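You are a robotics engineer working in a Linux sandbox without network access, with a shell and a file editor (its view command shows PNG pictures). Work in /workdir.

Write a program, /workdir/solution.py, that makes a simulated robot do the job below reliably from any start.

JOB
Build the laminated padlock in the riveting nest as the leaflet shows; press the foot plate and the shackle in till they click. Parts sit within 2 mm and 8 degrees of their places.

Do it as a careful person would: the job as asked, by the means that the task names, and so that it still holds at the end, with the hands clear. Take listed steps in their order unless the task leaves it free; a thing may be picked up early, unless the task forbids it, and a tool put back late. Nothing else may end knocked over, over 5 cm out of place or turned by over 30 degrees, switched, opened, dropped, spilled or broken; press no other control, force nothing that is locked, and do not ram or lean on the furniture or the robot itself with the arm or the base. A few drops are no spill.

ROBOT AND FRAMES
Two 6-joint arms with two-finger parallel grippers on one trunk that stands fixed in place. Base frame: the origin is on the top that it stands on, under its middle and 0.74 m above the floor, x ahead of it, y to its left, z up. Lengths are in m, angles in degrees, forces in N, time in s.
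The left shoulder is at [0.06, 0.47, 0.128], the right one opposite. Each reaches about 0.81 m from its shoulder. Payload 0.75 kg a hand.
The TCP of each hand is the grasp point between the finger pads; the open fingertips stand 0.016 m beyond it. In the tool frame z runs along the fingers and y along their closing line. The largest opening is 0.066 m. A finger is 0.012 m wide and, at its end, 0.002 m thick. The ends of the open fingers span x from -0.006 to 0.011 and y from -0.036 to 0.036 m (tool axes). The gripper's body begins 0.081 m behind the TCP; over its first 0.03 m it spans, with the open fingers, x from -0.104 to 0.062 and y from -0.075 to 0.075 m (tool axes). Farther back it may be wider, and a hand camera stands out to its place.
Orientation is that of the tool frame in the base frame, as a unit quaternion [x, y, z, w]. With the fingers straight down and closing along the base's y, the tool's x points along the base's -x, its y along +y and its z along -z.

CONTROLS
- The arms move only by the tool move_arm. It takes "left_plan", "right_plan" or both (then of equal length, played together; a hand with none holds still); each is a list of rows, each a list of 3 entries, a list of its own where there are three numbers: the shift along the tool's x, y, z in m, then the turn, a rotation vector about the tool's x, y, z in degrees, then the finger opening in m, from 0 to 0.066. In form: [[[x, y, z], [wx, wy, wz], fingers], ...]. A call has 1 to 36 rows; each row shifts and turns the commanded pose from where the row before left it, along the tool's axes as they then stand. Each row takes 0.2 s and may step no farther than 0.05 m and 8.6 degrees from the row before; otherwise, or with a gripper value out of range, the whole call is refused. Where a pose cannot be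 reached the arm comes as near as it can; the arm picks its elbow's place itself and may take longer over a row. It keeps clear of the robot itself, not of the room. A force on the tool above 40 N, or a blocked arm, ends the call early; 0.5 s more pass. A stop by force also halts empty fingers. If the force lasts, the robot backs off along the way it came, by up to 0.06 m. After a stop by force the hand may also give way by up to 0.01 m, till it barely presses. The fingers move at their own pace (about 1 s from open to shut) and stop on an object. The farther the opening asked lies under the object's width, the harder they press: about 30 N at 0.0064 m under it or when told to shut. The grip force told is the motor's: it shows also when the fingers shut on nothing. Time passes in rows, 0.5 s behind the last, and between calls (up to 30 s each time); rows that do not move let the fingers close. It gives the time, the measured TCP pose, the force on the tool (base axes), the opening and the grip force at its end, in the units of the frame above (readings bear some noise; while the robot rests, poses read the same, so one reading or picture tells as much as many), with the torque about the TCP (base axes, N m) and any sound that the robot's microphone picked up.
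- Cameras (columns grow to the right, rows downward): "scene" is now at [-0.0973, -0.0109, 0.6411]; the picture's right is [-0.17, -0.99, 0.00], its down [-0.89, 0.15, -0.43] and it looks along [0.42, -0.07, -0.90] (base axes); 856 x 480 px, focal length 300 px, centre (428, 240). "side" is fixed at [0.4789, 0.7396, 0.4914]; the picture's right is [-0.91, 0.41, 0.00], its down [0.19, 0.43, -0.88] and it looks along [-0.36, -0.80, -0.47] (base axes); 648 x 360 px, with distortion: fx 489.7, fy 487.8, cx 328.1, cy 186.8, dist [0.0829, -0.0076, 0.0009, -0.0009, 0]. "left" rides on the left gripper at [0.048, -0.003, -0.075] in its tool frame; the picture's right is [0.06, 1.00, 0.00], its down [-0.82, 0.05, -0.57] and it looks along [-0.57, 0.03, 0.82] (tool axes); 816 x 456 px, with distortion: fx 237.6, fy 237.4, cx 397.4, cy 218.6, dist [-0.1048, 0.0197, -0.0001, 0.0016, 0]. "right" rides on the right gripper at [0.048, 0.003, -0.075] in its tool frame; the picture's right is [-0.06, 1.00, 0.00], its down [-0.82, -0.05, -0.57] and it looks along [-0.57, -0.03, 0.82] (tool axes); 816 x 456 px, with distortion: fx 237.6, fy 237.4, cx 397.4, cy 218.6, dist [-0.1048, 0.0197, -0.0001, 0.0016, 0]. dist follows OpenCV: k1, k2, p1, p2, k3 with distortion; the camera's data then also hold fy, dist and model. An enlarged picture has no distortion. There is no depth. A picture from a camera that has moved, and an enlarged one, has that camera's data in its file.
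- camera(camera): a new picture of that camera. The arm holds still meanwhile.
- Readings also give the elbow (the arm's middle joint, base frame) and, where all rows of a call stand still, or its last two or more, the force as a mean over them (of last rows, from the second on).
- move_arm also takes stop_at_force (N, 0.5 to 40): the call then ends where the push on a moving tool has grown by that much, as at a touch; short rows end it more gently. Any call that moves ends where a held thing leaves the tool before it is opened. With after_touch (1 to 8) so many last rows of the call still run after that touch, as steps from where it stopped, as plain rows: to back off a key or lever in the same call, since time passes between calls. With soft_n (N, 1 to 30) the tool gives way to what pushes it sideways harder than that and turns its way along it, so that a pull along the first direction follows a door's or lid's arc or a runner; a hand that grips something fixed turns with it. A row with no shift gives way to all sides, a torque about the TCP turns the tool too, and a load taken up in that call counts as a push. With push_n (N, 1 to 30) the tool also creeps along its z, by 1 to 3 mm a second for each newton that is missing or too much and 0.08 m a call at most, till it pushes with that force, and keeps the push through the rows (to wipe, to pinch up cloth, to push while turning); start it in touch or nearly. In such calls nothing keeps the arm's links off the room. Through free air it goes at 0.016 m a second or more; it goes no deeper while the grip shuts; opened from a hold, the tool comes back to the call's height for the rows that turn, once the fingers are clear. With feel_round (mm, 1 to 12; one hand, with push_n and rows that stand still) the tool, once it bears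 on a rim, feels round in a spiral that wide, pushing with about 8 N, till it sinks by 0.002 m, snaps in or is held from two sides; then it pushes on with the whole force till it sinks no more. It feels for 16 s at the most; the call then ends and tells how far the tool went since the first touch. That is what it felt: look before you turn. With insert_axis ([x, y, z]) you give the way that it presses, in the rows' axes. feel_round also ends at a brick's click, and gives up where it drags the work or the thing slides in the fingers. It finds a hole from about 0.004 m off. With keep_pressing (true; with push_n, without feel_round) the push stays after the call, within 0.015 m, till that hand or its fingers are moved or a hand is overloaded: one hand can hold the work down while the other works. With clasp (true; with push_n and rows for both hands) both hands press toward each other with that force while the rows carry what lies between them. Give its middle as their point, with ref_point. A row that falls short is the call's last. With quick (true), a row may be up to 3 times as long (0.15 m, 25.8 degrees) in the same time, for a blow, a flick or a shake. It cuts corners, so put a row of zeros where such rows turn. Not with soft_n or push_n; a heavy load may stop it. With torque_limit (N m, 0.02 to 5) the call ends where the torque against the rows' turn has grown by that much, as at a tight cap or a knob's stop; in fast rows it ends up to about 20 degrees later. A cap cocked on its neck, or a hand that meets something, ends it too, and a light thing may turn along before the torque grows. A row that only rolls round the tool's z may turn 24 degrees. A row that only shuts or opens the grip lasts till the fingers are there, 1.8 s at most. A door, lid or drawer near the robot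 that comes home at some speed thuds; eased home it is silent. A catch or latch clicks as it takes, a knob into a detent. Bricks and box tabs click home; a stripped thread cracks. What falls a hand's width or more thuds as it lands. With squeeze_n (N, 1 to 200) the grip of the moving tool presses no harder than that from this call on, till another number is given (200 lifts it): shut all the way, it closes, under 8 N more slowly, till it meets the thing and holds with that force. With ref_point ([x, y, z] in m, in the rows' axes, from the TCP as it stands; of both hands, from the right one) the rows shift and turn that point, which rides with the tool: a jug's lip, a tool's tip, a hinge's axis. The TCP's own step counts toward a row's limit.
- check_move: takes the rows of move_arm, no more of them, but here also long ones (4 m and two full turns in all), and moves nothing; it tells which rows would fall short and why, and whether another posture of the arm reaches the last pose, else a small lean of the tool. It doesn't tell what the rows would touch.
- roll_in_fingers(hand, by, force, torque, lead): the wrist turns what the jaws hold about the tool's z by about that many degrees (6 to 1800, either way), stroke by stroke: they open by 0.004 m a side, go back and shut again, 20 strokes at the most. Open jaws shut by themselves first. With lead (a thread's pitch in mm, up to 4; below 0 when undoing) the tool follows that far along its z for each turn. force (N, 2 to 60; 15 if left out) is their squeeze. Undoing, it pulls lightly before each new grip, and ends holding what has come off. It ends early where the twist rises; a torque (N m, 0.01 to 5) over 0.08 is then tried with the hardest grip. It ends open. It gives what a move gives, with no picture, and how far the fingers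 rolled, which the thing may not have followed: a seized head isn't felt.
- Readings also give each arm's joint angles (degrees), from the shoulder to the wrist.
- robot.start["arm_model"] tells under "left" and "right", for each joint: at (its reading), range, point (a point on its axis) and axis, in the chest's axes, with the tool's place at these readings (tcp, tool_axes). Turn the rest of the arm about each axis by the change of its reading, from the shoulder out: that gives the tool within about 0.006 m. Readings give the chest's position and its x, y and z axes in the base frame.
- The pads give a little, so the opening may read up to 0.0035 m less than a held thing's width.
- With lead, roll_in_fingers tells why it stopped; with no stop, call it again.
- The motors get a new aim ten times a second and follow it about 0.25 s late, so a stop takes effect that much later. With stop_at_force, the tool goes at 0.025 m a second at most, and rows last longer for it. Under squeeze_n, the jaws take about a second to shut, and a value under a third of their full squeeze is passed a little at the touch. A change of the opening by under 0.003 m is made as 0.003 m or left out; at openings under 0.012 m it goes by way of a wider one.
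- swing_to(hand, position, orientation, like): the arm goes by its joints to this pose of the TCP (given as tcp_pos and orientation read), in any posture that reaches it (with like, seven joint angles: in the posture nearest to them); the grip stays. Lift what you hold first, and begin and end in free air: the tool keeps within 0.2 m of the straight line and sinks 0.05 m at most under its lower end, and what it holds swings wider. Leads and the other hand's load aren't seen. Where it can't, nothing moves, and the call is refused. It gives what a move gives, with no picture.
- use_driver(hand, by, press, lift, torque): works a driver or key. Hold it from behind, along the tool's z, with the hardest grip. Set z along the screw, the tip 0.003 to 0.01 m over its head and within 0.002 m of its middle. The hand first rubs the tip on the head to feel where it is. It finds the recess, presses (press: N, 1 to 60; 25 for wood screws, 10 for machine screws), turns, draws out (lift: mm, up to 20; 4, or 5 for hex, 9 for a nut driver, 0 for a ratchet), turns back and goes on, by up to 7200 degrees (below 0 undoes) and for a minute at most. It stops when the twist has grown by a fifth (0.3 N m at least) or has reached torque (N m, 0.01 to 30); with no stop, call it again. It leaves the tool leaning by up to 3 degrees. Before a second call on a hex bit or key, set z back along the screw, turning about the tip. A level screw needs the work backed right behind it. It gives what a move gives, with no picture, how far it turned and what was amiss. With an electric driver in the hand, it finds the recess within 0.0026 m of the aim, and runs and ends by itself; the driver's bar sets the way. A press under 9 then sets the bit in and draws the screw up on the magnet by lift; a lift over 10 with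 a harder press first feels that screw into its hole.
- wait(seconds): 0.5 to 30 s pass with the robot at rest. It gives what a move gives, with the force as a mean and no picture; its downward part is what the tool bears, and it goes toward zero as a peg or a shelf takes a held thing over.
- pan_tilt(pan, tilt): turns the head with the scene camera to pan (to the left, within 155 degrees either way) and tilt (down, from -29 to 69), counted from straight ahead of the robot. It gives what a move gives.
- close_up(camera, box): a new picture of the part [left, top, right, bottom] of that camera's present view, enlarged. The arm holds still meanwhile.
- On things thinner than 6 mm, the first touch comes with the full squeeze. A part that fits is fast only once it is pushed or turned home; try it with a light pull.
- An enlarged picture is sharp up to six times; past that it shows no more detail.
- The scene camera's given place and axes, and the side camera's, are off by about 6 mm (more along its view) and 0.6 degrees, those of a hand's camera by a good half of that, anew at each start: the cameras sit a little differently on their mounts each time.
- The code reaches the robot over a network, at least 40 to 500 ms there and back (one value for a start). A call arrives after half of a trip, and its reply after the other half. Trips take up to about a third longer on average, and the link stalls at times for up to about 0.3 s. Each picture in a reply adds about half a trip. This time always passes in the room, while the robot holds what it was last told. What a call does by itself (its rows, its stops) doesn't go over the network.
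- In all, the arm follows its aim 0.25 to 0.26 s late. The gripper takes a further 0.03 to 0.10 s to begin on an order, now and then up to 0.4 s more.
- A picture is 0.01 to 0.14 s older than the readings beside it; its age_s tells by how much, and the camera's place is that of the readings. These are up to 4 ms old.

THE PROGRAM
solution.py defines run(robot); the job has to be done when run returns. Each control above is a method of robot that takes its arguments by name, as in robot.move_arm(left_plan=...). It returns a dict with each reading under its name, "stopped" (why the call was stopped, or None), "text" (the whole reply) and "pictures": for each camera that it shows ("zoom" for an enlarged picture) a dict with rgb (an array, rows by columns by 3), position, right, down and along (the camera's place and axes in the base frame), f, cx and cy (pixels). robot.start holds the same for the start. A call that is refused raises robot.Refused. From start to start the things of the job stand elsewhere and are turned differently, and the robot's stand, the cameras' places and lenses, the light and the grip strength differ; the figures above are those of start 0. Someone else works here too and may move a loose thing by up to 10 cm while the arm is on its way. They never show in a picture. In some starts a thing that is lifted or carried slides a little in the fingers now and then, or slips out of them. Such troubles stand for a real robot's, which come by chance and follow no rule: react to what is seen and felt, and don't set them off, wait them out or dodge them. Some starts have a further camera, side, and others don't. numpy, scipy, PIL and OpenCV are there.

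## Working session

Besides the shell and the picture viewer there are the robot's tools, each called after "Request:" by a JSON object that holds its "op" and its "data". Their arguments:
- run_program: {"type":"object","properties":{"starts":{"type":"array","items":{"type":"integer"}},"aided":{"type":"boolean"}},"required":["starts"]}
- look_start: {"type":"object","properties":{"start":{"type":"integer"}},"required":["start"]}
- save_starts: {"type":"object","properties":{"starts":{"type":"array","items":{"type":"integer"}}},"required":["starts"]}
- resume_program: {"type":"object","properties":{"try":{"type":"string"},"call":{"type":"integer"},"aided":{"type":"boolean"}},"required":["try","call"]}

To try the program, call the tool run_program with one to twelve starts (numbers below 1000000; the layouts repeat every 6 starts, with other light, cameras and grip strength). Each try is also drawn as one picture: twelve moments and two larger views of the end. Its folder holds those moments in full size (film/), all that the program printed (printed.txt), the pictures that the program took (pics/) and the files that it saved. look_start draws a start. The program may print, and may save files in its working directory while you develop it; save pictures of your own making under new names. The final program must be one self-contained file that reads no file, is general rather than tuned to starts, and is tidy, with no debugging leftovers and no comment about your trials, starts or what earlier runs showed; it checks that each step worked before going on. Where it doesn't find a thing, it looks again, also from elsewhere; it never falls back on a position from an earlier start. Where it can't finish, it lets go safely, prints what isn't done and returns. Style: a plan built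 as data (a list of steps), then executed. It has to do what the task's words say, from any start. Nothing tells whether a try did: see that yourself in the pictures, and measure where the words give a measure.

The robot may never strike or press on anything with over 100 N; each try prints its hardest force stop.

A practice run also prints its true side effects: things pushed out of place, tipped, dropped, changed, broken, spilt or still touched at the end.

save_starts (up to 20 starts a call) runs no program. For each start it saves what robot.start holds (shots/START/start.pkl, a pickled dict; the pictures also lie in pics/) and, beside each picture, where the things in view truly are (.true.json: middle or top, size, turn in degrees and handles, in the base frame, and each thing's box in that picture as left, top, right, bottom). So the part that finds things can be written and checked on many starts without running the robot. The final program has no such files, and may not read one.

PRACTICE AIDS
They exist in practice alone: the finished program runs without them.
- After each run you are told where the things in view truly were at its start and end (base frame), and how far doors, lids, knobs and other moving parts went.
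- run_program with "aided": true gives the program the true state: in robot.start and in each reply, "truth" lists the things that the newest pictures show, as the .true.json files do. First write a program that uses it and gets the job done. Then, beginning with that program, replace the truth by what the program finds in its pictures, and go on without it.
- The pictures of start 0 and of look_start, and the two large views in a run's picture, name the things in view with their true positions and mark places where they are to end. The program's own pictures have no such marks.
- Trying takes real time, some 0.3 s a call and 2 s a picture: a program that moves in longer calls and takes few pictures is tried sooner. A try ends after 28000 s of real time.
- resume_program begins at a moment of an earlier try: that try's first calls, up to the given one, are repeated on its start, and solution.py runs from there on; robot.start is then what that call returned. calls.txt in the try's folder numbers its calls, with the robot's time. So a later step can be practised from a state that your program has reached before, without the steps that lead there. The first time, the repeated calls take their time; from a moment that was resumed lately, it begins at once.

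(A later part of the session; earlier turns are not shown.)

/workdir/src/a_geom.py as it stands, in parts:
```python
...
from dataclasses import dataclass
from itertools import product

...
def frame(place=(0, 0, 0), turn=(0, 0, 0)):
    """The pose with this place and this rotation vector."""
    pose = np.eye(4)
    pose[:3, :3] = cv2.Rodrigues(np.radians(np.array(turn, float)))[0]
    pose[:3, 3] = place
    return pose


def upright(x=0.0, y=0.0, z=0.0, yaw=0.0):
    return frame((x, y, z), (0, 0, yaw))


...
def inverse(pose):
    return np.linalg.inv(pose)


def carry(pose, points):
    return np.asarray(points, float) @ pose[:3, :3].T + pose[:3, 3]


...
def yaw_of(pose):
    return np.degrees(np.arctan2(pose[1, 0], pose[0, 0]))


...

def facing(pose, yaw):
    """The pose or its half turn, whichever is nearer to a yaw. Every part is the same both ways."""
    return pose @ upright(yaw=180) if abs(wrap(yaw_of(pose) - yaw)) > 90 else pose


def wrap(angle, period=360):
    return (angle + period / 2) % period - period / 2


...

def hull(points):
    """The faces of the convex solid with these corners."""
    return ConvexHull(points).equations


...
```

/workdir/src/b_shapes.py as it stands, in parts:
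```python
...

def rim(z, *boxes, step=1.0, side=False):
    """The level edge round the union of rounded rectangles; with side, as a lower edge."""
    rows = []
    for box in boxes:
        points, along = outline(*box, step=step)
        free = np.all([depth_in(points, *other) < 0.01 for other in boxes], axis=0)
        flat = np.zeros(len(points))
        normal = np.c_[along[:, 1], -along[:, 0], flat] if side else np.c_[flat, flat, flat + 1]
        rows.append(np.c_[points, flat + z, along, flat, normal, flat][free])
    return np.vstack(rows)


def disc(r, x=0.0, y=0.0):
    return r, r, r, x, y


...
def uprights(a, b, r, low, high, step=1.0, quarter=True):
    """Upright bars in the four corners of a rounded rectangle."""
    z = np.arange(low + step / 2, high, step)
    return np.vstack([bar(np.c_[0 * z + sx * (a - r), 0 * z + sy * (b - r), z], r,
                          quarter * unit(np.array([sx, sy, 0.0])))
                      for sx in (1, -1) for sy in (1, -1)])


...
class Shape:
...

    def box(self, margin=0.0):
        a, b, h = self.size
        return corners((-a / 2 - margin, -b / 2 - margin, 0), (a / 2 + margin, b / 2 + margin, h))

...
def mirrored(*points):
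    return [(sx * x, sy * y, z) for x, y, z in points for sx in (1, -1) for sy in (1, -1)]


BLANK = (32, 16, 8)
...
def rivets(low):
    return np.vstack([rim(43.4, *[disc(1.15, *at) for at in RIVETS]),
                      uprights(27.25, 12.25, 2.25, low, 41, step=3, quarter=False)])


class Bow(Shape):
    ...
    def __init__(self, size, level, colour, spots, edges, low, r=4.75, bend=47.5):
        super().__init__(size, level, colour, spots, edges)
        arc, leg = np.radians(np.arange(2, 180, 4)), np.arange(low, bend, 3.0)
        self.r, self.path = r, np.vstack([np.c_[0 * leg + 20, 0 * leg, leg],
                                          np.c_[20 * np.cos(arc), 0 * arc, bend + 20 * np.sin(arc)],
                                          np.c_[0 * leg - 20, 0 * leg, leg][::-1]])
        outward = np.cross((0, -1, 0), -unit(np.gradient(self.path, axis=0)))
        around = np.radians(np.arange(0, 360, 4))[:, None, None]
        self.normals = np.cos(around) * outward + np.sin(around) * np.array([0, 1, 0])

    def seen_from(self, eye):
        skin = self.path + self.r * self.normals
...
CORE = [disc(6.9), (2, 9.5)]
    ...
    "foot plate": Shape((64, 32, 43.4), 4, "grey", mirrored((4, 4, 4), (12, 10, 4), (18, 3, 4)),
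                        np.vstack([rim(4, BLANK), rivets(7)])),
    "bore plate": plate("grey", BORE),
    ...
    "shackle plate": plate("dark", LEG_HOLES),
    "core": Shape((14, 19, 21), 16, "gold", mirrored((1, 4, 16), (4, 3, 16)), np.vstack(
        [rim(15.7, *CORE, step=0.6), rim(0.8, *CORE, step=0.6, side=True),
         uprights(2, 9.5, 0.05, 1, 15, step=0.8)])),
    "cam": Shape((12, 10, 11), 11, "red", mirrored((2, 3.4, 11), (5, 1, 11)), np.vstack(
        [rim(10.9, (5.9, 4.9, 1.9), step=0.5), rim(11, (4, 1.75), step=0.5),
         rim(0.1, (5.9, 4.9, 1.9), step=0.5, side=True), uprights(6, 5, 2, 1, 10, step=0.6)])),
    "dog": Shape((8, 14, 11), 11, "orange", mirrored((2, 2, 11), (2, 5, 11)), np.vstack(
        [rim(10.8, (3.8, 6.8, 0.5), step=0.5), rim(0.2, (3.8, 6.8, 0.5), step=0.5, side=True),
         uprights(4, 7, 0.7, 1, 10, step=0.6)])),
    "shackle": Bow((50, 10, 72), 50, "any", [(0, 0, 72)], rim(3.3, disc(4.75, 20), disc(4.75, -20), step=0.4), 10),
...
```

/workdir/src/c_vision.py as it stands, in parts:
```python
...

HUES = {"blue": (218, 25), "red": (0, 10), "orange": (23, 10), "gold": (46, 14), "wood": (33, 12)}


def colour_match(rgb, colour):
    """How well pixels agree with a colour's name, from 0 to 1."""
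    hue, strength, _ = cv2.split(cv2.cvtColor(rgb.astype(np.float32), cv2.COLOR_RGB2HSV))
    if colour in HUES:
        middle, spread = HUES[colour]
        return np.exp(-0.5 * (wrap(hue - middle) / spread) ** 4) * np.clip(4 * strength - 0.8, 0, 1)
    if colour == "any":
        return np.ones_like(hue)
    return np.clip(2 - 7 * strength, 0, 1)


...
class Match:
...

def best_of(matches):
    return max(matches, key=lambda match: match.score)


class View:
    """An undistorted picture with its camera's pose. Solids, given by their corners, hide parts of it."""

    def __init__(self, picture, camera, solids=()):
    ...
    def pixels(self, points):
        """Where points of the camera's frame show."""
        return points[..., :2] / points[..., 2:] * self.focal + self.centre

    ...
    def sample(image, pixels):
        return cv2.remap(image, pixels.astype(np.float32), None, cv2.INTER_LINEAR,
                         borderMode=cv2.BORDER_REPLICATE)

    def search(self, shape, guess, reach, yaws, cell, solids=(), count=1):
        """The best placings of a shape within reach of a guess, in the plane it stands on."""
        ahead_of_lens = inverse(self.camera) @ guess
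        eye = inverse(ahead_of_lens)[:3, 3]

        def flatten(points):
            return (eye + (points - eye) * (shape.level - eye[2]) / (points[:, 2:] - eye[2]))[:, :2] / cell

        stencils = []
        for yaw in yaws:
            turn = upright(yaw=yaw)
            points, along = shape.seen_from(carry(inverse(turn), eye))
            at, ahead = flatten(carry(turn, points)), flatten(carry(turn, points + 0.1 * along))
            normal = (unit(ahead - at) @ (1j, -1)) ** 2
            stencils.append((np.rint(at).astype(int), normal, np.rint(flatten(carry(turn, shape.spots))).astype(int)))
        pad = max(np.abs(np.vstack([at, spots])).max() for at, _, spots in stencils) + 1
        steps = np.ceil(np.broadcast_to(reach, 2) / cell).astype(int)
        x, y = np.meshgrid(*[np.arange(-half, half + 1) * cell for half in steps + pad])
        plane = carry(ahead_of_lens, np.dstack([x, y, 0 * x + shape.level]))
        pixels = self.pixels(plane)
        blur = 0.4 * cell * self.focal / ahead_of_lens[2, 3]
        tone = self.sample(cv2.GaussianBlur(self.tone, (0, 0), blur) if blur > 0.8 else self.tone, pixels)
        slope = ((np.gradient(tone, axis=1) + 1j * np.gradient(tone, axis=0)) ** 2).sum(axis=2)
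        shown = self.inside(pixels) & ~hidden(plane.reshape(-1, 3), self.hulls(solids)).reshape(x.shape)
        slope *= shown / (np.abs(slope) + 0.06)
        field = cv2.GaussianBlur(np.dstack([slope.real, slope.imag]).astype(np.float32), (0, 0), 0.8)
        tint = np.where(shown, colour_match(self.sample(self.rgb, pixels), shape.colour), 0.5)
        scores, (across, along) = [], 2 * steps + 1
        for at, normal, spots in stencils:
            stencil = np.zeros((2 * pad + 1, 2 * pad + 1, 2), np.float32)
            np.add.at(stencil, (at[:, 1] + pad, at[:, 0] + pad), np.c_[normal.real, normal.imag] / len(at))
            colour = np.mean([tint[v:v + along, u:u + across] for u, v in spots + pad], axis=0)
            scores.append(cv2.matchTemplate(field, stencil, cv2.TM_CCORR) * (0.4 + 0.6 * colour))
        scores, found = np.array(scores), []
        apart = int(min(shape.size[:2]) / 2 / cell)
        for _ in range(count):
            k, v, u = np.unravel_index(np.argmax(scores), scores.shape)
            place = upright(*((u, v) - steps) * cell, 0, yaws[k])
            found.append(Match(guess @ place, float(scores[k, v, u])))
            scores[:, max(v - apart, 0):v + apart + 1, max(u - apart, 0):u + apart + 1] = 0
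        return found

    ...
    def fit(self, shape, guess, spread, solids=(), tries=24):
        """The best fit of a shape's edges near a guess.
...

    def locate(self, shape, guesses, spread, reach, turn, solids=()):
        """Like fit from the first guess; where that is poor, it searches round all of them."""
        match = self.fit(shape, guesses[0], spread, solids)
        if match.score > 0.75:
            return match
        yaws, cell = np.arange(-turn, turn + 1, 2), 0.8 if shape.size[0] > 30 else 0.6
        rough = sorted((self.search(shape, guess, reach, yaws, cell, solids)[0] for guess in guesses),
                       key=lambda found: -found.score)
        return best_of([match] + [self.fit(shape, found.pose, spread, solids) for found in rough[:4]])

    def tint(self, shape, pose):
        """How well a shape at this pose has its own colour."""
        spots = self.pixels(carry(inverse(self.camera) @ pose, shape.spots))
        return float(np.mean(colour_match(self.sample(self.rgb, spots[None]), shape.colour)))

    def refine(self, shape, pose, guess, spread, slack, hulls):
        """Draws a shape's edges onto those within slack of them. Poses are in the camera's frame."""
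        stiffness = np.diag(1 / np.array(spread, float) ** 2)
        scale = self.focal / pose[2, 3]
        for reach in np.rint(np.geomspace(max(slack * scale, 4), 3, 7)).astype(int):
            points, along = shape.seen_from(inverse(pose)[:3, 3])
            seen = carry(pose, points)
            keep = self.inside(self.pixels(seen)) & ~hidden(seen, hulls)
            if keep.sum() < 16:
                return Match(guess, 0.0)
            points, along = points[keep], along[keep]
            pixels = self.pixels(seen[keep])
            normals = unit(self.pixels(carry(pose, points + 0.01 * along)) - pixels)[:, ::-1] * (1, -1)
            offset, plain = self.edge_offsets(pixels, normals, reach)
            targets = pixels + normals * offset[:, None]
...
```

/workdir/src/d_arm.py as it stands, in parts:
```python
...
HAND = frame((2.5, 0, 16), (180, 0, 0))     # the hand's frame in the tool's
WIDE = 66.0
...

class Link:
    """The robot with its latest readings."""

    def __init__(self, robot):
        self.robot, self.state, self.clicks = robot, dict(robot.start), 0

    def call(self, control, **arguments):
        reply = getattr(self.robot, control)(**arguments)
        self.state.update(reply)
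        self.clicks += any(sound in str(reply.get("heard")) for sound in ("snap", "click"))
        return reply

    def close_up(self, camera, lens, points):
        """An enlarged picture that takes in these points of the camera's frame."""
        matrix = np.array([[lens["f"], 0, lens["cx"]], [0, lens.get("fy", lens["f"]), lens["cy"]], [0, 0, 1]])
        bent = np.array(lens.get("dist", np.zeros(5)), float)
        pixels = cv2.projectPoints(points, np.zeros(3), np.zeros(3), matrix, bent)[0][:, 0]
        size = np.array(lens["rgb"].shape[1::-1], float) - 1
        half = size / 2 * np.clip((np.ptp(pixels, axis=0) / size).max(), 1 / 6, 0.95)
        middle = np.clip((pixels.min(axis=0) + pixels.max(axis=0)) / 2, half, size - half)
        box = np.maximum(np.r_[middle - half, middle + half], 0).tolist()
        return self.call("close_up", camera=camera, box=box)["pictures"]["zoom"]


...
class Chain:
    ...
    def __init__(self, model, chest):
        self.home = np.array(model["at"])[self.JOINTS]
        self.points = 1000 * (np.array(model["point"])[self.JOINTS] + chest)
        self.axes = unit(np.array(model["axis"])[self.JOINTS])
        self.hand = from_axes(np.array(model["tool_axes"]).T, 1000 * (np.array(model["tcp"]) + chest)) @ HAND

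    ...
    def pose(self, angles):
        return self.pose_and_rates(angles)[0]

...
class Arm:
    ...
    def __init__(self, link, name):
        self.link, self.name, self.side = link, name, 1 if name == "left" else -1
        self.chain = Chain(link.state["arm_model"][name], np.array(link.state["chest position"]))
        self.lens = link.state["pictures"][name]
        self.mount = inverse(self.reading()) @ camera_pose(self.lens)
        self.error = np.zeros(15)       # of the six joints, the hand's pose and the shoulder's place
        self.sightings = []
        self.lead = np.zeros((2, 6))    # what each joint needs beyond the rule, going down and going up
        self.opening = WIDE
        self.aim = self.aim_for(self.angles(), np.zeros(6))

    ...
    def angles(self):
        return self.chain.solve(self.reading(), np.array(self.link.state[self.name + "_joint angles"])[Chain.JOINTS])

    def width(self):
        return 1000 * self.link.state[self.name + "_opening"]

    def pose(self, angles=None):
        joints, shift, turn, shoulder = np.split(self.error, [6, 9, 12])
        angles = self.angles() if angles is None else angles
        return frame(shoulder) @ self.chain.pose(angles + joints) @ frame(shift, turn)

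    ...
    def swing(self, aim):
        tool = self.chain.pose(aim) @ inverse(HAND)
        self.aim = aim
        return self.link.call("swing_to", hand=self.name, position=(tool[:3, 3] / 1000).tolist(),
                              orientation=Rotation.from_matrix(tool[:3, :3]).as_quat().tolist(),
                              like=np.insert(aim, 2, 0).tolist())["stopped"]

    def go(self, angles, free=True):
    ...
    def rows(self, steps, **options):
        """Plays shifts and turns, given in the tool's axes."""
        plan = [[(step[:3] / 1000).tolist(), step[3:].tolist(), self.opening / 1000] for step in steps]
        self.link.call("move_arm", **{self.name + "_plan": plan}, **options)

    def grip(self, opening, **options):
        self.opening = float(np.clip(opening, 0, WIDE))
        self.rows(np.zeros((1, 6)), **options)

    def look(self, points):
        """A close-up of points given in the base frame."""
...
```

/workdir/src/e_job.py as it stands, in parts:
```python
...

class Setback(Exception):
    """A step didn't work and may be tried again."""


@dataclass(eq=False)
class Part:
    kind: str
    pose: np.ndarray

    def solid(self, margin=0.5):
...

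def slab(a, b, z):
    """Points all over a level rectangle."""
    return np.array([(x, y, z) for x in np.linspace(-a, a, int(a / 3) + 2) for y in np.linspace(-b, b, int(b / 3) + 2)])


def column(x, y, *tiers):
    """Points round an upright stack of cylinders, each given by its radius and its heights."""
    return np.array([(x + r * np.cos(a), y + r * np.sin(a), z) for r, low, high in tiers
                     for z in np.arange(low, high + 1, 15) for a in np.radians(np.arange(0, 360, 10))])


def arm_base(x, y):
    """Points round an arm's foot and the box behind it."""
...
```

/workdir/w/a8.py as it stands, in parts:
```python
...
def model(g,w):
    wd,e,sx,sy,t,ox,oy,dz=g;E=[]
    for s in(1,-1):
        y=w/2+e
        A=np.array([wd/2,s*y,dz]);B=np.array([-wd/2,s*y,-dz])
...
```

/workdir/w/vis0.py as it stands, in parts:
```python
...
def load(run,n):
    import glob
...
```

View /workdir/w/m.png

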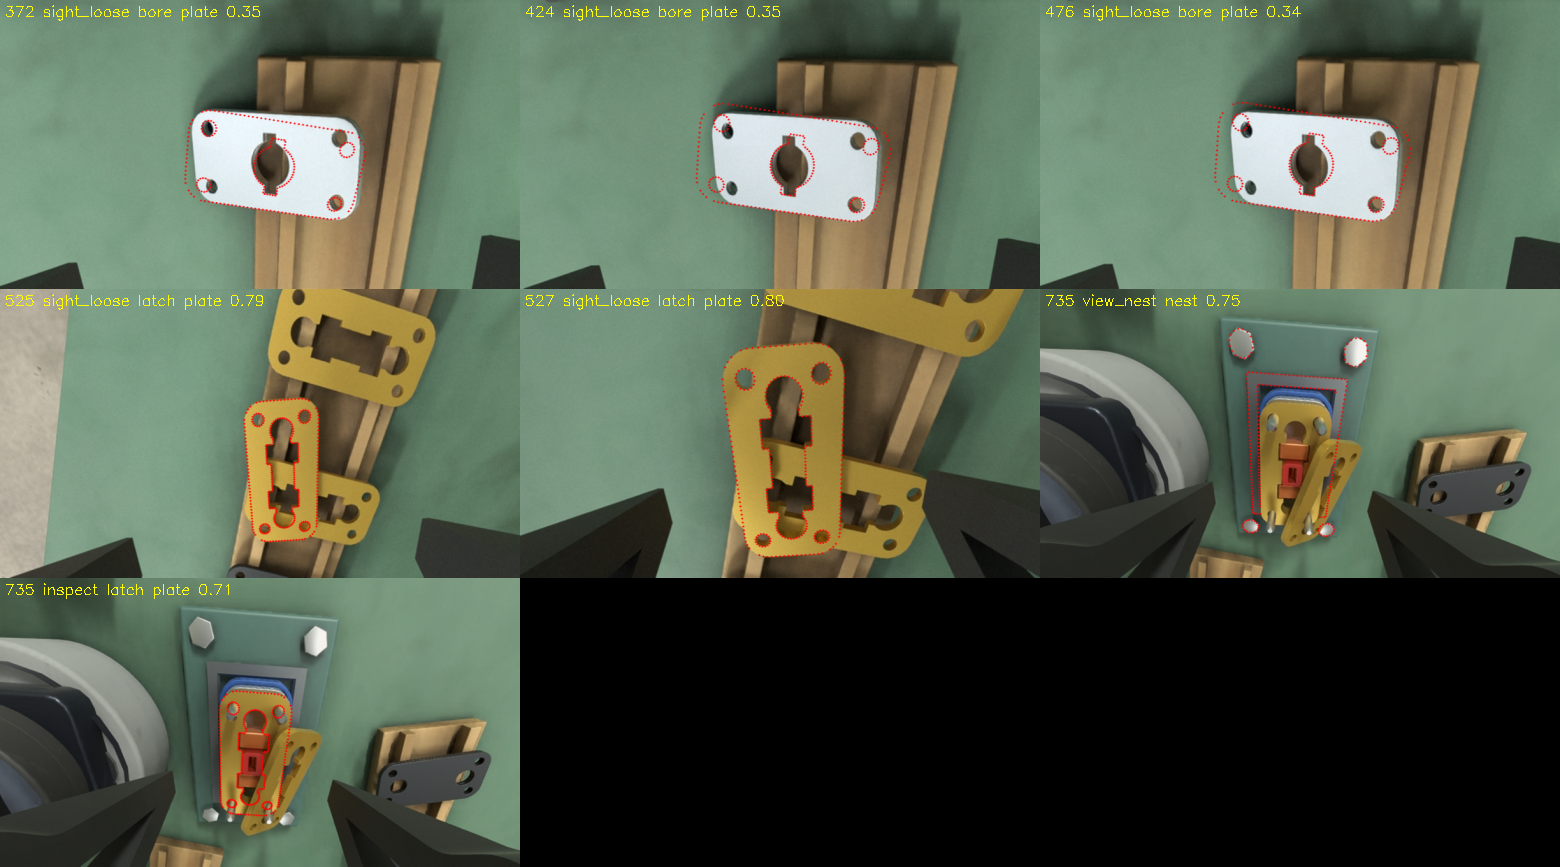

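```bash
cd /workdir && stat -c '%y %n' runs/033_start*/trace.txt runs/034*/chk.txt | cut -c12-19,36- | tr '\n' ' '; for s in 18 23 24 28; do grep -A9 "STOPPED" runs/033_start$s/trace.txt | grep -c . ; done; grep -A22 "STOPPED" runs/033_start23/trace.txt | grep "TAKE\|survey\|inspect" | cut -c1-200;  grep -A22 "STOPPED" runs/033_start24/trace.txt | grep "TAKE\|survey\|inspect" | cut -c1-200
```

```text
22:57:51 runs/033_start18/trace.txt 22:45:59 runs/033_start19/trace.txt 22:43:11 runs/033_start20/trace.txt 22:44:05 runs/033_start21/trace.txt 22:45:28 runs/033_start22/trace.txt 22:47:01 runs/033_start23/trace.txt 22:45:37 runs/033_start24/trace.txt 22:43:23 runs/033_start25/trace.txt 22:42:04 runs/033_start26/trace.txt 22:45:08 runs/033_start27/trace.txt 22:43:20 runs/033_start28/trace.txt 22:37:01 runs/033_start29/trace.txt 23:07:36 runs/034_start22/chk.txt 32
21
10
10
246   inspect bore plate 0.79 [ 0.4 -0.7 -2.8  0.3  0.  -0. ]
257   survey nest(100,11,89) shle(45,282,96) bote(32,-104,170) late(249,-277,15) late(264,-335,12) shte(219,-159,17) late(279,-394,17) shte(234,-218,11) caam(206,230,114) doog(148,262,69) doog(-25,254
257 TAKE right bore plate [  32.1 -104.4] r366 roll-104 lean0 side0 w 32 True room 6
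290   inspect bore plate 0.81 [ 0.2 -0.5  0.9  0.3 -0.1  0.1]
292 TAKE right latch plate [ 279.7 -394.4] r232 roll-1 lean0 side0 w 32 True room 6
157   inspect bore plate 0.81 [-0.1  0.1 -3.1  0.1 -0.1 -0.1]
168   survey nest(96,4,90) bote(44,-123,168) late(232,-133,11) late(243,-195,8) shte(211,-10,12) shte(222,-72,6) bote(18,-310,175) late(254,-257,12) bote(156,-96,83) shle(16,144,77) caam(97,221,99) do
168 TAKE right bore plate [  18.2 -310. ] r165 roll70 lean0 side0 w 32 True room 5
171 TAKE right bore plate [156.4 -96.5] r385 roll8 lean0 side0 w 32 True room 7
```

```bash
cd /workdir && sed -n '/STEP 6/,/STEP 10/p' runs/033_start18/trace.txt | grep -v "above\|view_nest\|tint\|measure" | cut -c1-330 | head -52 | awk '!/inspect/ || NR>1' | cut -c1-250
```

```text
126 STEP 6 put bore plate 24.5 t=179 cpu=28
126 TAKE right bore plate [  46.1 -195.3] r275 roll80 lean0 side0 w 32 True room 6
131   sight_loose bore plate 0.80 [-0.5 -0.3  0.5  0.  -0.1  0.1]
131   sight_loose bore plate 0.34 [ 0.7 -1.5 -0.   0.  -0.1  0.6]
133   sight_loose bore plate 0.88 [ 0.  -0.4 -0.2  0.1 -0.1 -0.1]
136   land [-0.6  0.4 -0. ]
143   holding NO 0.0
143 SETBACK it slipped out of the fingers
143   holding NO 0.0
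152   inspect bore plate 0.82 [ 0.1 -0.1 -3.4  0.1 -0.   0.2]
163   survey nest(106,-4,90) bote(54,-132,168) late(245,-142,11) shle(24,136,77) shte(233,-80,7) shte(222,-18,13) late(257,-205,8) bote(45,-199,173) bote(29,-321,174) late(268,-267,12) caam(105,213,99) doog(25,288,60) doog(157,297,74)
163 TAKE right bore plate [  45.7 -199.7] r270 roll80 lean0 side0 w 32 True room 6
166   sight_loose bore plate 0.79 [-0.4  0.4  0.1 -0.  -0.2 -0.1]
166   sight_loose bore plate 0.33 [ 0.8  1.1  0.1 -0.   0.  -0.2]
168   sight_loose bore plate 0.88 [ 0.2 -0.4  0.2 -0.  -0.  -0.1]
171   land [ 0.4 -0.2  0.1]
182   land [-0.3 -0.5 -0.2]
190   inspect bore plate 0.86 [0.5 0.1 0.7 0.2 0.3 0.2]
190 STEP 7 put core 20.5 t=273 cpu=47
230   survey nest(106,-4,90) late(248,-202,8) late(259,-263,13) late(240,-141,11) bote(53,-131,169) bote(26,-314,175) shte(229,-79,7) shle(25,134,77) shte(218,-19,13) doog(157,295,73) caam(105,210,104) doog(26,286,60) core(198,55,110)
231 TAKE left core [198.9  55.5] r437 roll1 lean0 side0 w 19 True room 21
234   sight_loose core 0.84 [-0.1 -0.1  0.3  0.1  0.1 -0.2]
236   sight_loose core 0.85 [-0.  -0.   0.4  0.1  0.3 -0.4]
239   land [-0.1  0.  -0.4]
247   find_seat bore plate 0.80 [-0.1 -0.1  0.3  0.   0.   0. ]
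249   land [-0.   0.2  0.3]
257   inspect core 0.66 [-0.1 -0.1  1.  -0.4  0.2  0.2]
257 STEP 8 put bore plate 28.5 t=413 cpu=114
259 TAKE right bore plate [  53.6 -131.4] r338 roll78 lean0 side0 w 32 True room 7
262   sight_loose bore plate 0.80 [-0.5  0.4  0.3 -0.  -0.1 -0.2]
262   sight_loose bore plate 0.34 [ 0.9 -1.2  0.2  0.  -0.  -0. ]
264   sight_loose bore plate 0.89 [-0.1  0.1 -0.  -0.   0.   0.2]
267   land [-0.1  0.4  0. ]
280   land [0.5 0.1 0.3]
284   shake ((1.0,), {})
286   shake ((1.25,), {'press': 2})
289   shake ((1.25,), {})
291   shake ((1.5,), {})
297   inspect bore plate 0.83 [ 0.5 -0.7  0.9  0.3  0.3 -0.1]
297 STEP 9 put bore plate 32.5 t=474 cpu=117
297 TAKE right bore plate [  26.6 -314.2] r159 roll73 lean0 side0 w 32 True room 2
302   sight_loose bore plate 0.80 [-0.1  0.4 -0.4 -0.  -0.2 -0.1]
302   sight_loose bore plate 0.35 [ 1.1 -1.1  0.8 -0.   0.1 -0. ]
302 REFUSED swing_to it found no way there; nothing moved
302 TAKE right bore plate [  26.6 -314.2] r159 roll-16 lean0 side0 w 64 False room 6
305   sight_loose bore plate 0.92 [ 0.4 -0.7 -1.6 -0.1 -0.1 -0.2]
305   sight_loose bore plate 0.31 [-0.9  1.3  0.7 -0.1  0.1 -0.1]
307   sight_loose bore plate 0.95 [-0.2  0.5  0.7  0.  -0.3  0.1]
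316   land [-0.3 -0.5  0.5]
318   holding NO 21.4
319 SETBACK the fingers didn't close on it
319   holding NO 66.0
```

```bash
cd /workdir && cp -r src old/src_033 && python3 - <<'E'
def sub(path,old,new,count=1):
    s=open(path).read();assert s.count(old)>=1,old;open(path,'w').write(s.replace(old,new,count))
G='src/a_geom.py';B='src/b_shapes.py';V='src/c_vision.py';J='src/e_job.py';A='src/d_arm.py'
# geometry
sub(G,'''def facing(pose''','''def lowest(pose, points):
    return carry(pose, points)[:, 2].min()


def at_height(pose, eye, z):
    """The pose moved along the line of sight to another height."""
    return frame((pose[:3, 3] - eye) * (z - pose[2, 3]) / (pose[2, 3] - eye[2])) @ pose


def facing(pose''')
sub(G,'''def hull(points)''','''def slab(a, b, z):
    """Points all over a level rectangle with half sides a and b."""
    return np.array([(x, y, z) for x in np.linspace(-a, a, int(a / 2) + 2) for y in np.linspace(-b, b, int(b / 2) + 2)])


def column(x, y, *tiers):
    """Points round an upright stack of cylinders, each given by its radius and its heights."""
    return np.array([(x + r * np.cos(a), y + r * np.sin(a), z) for r, low, high in tiers
                     for z in np.arange(low, high + 1, 15) for a in np.arange(0, 2 * np.pi, 6 / r)])


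def hull(points)''')
# shapes
sub(B,'''def rim(z, *boxes, step=1.0, side=False):
    """The level edge round the union of rounded rectangles; with side, as a lower edge."""''',
'''def rim(z, *boxes, step=1.0, out=0.0, up=1.0):
    """The level edge round the union of rounded rectangles, on a face that looks out and up by so much."""''')
sub(B,'''        normal = np.c_[along[:, 1], -along[:, 0], flat] if side else np.c_[flat, flat, flat + 1]
''','''        normal = np.c_[out * along[:, 1], -out * along[:, 0], flat + up]
''')
sub(B,'''def disc(r''','''def prism(low, high, *boxes, step):
    """The level edges of a block, for an eye above it or somewhat below."""
    return np.vstack([rim(z, *boxes, step=step, out=out, up=up)
                      for z, out, up in ((high, 0, 1), (high, 0.4, -0.9), (low, 1, 0), (low, -0.4, -0.9))])


def disc(r''')
sub(B,'''    def box(self, margin=0.0):''','''    @property
    def large(self):
        return self.size[0] > 30

    @cached_property
    def skin(self):
        """Points all over it."""
        a, b, _ = self.size
        return np.vstack([self.edges[:, :3], slab(a / 2 - 2, b / 2 - 2, self.level)])

    def box(self, margin=0.0):''')
sub(B,'''np.sin(around) * np.array([0, 1, 0])
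''','''np.sin(around) * np.array([0, 1, 0])
        self.skin = np.vstack([edges[:, :3], *(self.path + r * self.normals[::11])])
''')
sub(B,'''mirrored((1, 4, 16), (4, 3, 16)), np.vstack(
        [rim(15.7, *CORE, step=0.6), rim(0.8, *CORE, step=0.6, side=True),
         uprights(2, 9.5, 0.05, 1, 15, step=0.8)])),''','''mirrored((1, 4, 13), (4, 3, 13)), np.vstack(
        [prism(0.8, 15.7, *CORE, step=0.6), uprights(2, 9.5, 0.05, 1, 15, step=0.8)])),''')
sub(B,'''mirrored((2, 3.4, 11), (5, 1, 11)), np.vstack(
        [rim(10.9, (5.9, 4.9, 1.9), step=0.5), rim(11, (4, 1.75), step=0.5),
         rim(0.1, (5.9, 4.9, 1.9), step=0.5, side=True), uprights(6, 5, 2, 1, 10, step=0.6)])),''',
'''mirrored((2, 3.2, 9), (4.5, 1, 9)), np.vstack(
        [prism(0.1, 10.9, (5.9, 4.9, 1.9), step=0.5), rim(11, (4, 1.75), step=0.5),
         uprights(6, 5, 2, 1, 10, step=0.6)])),''')
sub(B,'''mirrored((2, 2, 11), (2, 5, 11)), np.vstack(
        [rim(10.8, (3.8, 6.8, 0.5), step=0.5), rim(0.2, (3.8, 6.8, 0.5), step=0.5, side=True),
         uprights(4, 7, 0.7, 1, 10, step=0.6)])),''','''mirrored((2, 2, 9), (2, 5, 9)), np.vstack(
        [prism(0.2, 10.8, (3.8, 6.8, 0.5), step=0.5), uprights(4, 7, 0.7, 1, 10, step=0.6)])),''')
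sub(B,'''np.vstack([rim(4, BLANK), rivets(7)])''','''np.vstack([rim(4, BLANK), rim(0, BLANK, up=-1), rivets(7)])''')
sub(G,'from itertools','from functools import cached_property\nfrom itertools')
# vision
sub(V,'''HUES = {"blue": (218, 25), "red": (0, 10), "orange": (23, 10), "gold": (46, 14), "wood": (33, 12)}
''','''SEEN, SURE = 0.55, 0.78     # scores of a thing that is there, and of a fit that needs no second try
HUES = {"blue": (218, 25, 0.4), "red": (0, 10, 0.42), "orange": (23, 10, 0.57),    # hue, its spread, strength
        "gold": (46, 14, 0.4), "wood": (33, 12, 0.35)}
''')
sub(V,'''        middle, spread = HUES[colour]
        return np.exp(-0.5 * (wrap(hue - middle) / spread) ** 4) * np.clip(4 * strength - 0.8, 0, 1)''',
'''        middle, spread, least = HUES[colour]
        return np.exp(-0.5 * (wrap(hue - middle) / spread) ** 4) * np.clip(1 + 7 * (strength - least), 0, 1)''')
sub(V,'''def best_of(matches):
    return max(matches, key=lambda match: match.score)
''','''def best_of(matches):
    return max(matches, key=lambda match: match.score)


def ranked(matches):
    return sorted(matches, key=lambda match: -match.score)
''')
sub(V,'''        """The best placings of a shape within reach of a guess, in the plane it stands on."""
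        ahead_of_lens = inverse(self.camera) @ guess
        eye = inverse(ahead_of_lens)[:3, 3]

        def flatten(points):
            return (eye + (points - eye) * (shape.level - eye[2]) / (points[:, 2:] - eye[2]))[:, :2] / cell

        stencils = []
        for yaw in yaws:
            turn = upright(yaw=yaw)
''','''        """The best placings of a shape when a guess is shifted on the level and turned by these yaws."""
        level = upright(*carry(guess, (0, 0, shape.level)), yaw_of(guess))
        ahead_of_lens = inverse(self.camera) @ level
        eye = inverse(ahead_of_lens)[:3, 3]

        def flatten(points):
            return (eye - (points - eye) * eye[2] / (points[:, 2:] - eye[2]))[:, :2] / cell

        stencils, turns = [], [upright(yaw=yaw) @ inverse(level) @ guess for yaw in yaws]
        for turn in turns:
''')
sub(V,'np.dstack([x, y, 0 * x + shape.level])','np.dstack([x, y, 0 * x])')
sub(V,'np.c_[normal.real, normal.imag] / len(at))','np.c_[normal.real, normal.imag] / max(len(at), 60))')
sub(V,'''            place = upright(*((u, v) - steps) * cell, 0, yaws[k])
            found.append(Match(guess @ place, float(scores[k, v, u])))
''','''            found.append(Match(level @ upright(*((u, v) - steps) * cell) @ turns[k], float(scores[k, v, u])))
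''')
s=open(V).read();i=s.index('    def locate(');j=s.index('    def refine(')
s=s[:i]+'''    def locate(self, shape, guesses, spread, reach, turn, solids=()):
        """Fits a shape at the first guess, and searches ever more widely round all of them while that is poor."""
        yaws, cell = np.arange(-turn, turn + 1, 3), 1.0 if shape.large else 0.6
        match = self.fit(shape, guesses[0], spread, solids)
        for group in (guesses[:1], guesses[1:]):
            if match.score < SURE:
                rough = ranked(self.search(shape, guess, reach, yaws, cell, solids)[0] for guess in group)
                match = best_of([match, *(self.fit(shape, found.pose, spread, solids) for found in rough[:4])])
        return self.vetted(shape, match)

    def sweep(self, shape, place, reach, solids):
        """The likeliest poses of a shape that has fallen near a place, lying any way and on anything."""
        yaws, cell = (np.arange(0, 360, 6), 1.5) if shape.large else (np.arange(0, 360, 15), 1.0)
        rough = []
        for tilt, z in product(range(0, 91, 15), (0, 16, 32, 48)):
            for way in np.linspace(0, 180, max(1, round(12 * np.sin(np.radians(tilt)))), endpoint=False):
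                tipped = frame(turn=(0, tilt, 0)) @ upright(yaw=way)
                guess = upright(*place - carry(tipped, (0, 0, shape.level))[:2], z - lowest(tipped, shape.skin))
                rough += self.search(shape, guess @ tipped, reach, yaws, cell, solids)
        return ranked(self.vetted(shape, self.fit(shape, found.pose, (5, 5, 5, 7, 7, 7), solids, tries=12))
                      for found in ranked(rough)[:30])

    def vetted(self, shape, match):
        """The match, marked down if the shape doesn't have its own colour there."""
        spots = self.pixels(carry(inverse(self.camera) @ match.pose, shape.spots))
        tint = np.mean(colour_match(self.sample(self.rgb, spots[None]), shape.colour))
        return Match(match.pose, match.score * min(1.0, 0.5 + float(tint)))

'''+s[j:]
open(V,'w').write(s)
# arm
sub(A,'''class Link:''','''class Setback(Exception):
    """A step didn't work and may be tried again."""


class Unreachable(Setback):
    """The arm can't take up a pose."""


class Link:''')
sub(A,'''        reply = getattr(self.robot, control)(**arguments)
''','''        try:
            reply = getattr(self.robot, control)(**arguments)
        except self.robot.Refused as refusal:
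            raise Unreachable(str(refusal)) from None
''')
sub(A,'''        self.points = 1000''','''        self.low, self.high = np.array(model["range"])[self.JOINTS].T
        self.points = 1000''')
sub(A,'''        self.opening = WIDE
''','''        self.opening, self.gripped = WIDE, 0.0      # the opening asked for, and the width of what it holds
''')
sub(A,'''        tool = self.chain.pose(aim) @ inverse(HAND)
        self.aim = aim
        return self.link.call("swing_to", hand=self.name, position=(tool[:3, 3] / 1000).tolist(),
                              orientation=Rotation.from_matrix(tool[:3, :3]).as_quat().tolist(),
                              like=np.insert(aim, 2, 0).tolist())["stopped"]
''','''        if np.any((aim < self.chain.low) | (aim > self.chain.high)):
            raise Unreachable("a joint would pass its stop")
        tool = self.chain.pose(aim) @ inverse(HAND)
        stopped = self.link.call("swing_to", hand=self.name, position=(tool[:3, 3] / 1000).tolist(),
                                 orientation=Rotation.from_matrix(tool[:3, :3]).as_quat().tolist(),
                                 like=np.insert(aim, 2, 0).tolist())["stopped"]
        self.aim = self.angles() if stopped else aim
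        if self.gripped and self.width() < max(self.gripped - 2, 0.3):
            self.grip(0)
            if not self.gripped:
                raise Setback("it slipped out of the fingers")
        return stopped
''')
sub(A,'''        self.rows(np.zeros((1, 6)), **options)
''','''        self.rows(np.zeros((1, 6)), **options)
        self.gripped = self.width() if opening == 0 and self.width() > 0.3 else 0.0
''')
E
python3 - <<'E'
import pickle
st=pickle.load(open('/workdir/shots/0/start.pkl','rb'));print(st['arm_model']['left']['range'])
E
grep -n "TAKE left bumper" -A6 runs/029_start15/trace.txt | sed -n 6,14p | cut -c1-120; python3 - <<'E'
import pickle
L=pickle.load(open('/workdir/runs/029_start15/log.pkl','rb'))['log'];c=[l for l in L if l['t']=='call']
print([(i+1,x['r'].get('left_opening')) for i,x in enumerate(c) if 63<i<74])
E
```

```text
[[-175.0, 175.0], [-104.0, 70.0], [0.0, 0.0], [2.0, 178.0], [-175.0, 175.0], [-105.0, 126.0], [-175.0, 175.0]]
21-45   inspect bumper 0.62 [ 0.3  0.3  3.3 -0.2 -0.   0.2]
22-56   survey nest(187,-1,90) late(65,336,0) buer(73,-10,78) late(62,274,175) late(59,212,-1) bote(308,105,176) bote(31
23:56 TAKE left bumper [ 73.2 -10.1] r447 roll76 lean20 w 2 False room 7
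24-59   sight_loose bumper 0.88 [ 0.4 -0.1  0.   0.1  0.1  0. ]
25-61   sight_loose bumper 0.81 [-0.5  0.1  0.7  0.3 -0.5  0.3]
26-64   land [-0.6  0.2 -0.4]
27-71   land [-0.4  0.4  0.8]
28:75 TAKE left bumper [200. 200.] r304 roll0 lean0 w 37 True room 37
29-79   sight_loose bumper 0.95 [-0.5  0.3  0.3 -0.1 -0.1  1.2]
[(65, 0.0182), (66, 0.0016), (67, 0.0016), (68, 0.0016), (69, 0.0016), (70, 0.0016), (71, 0.0016), (72, 0.0016), (73, 0.0016), (74, 0.0154)]
```

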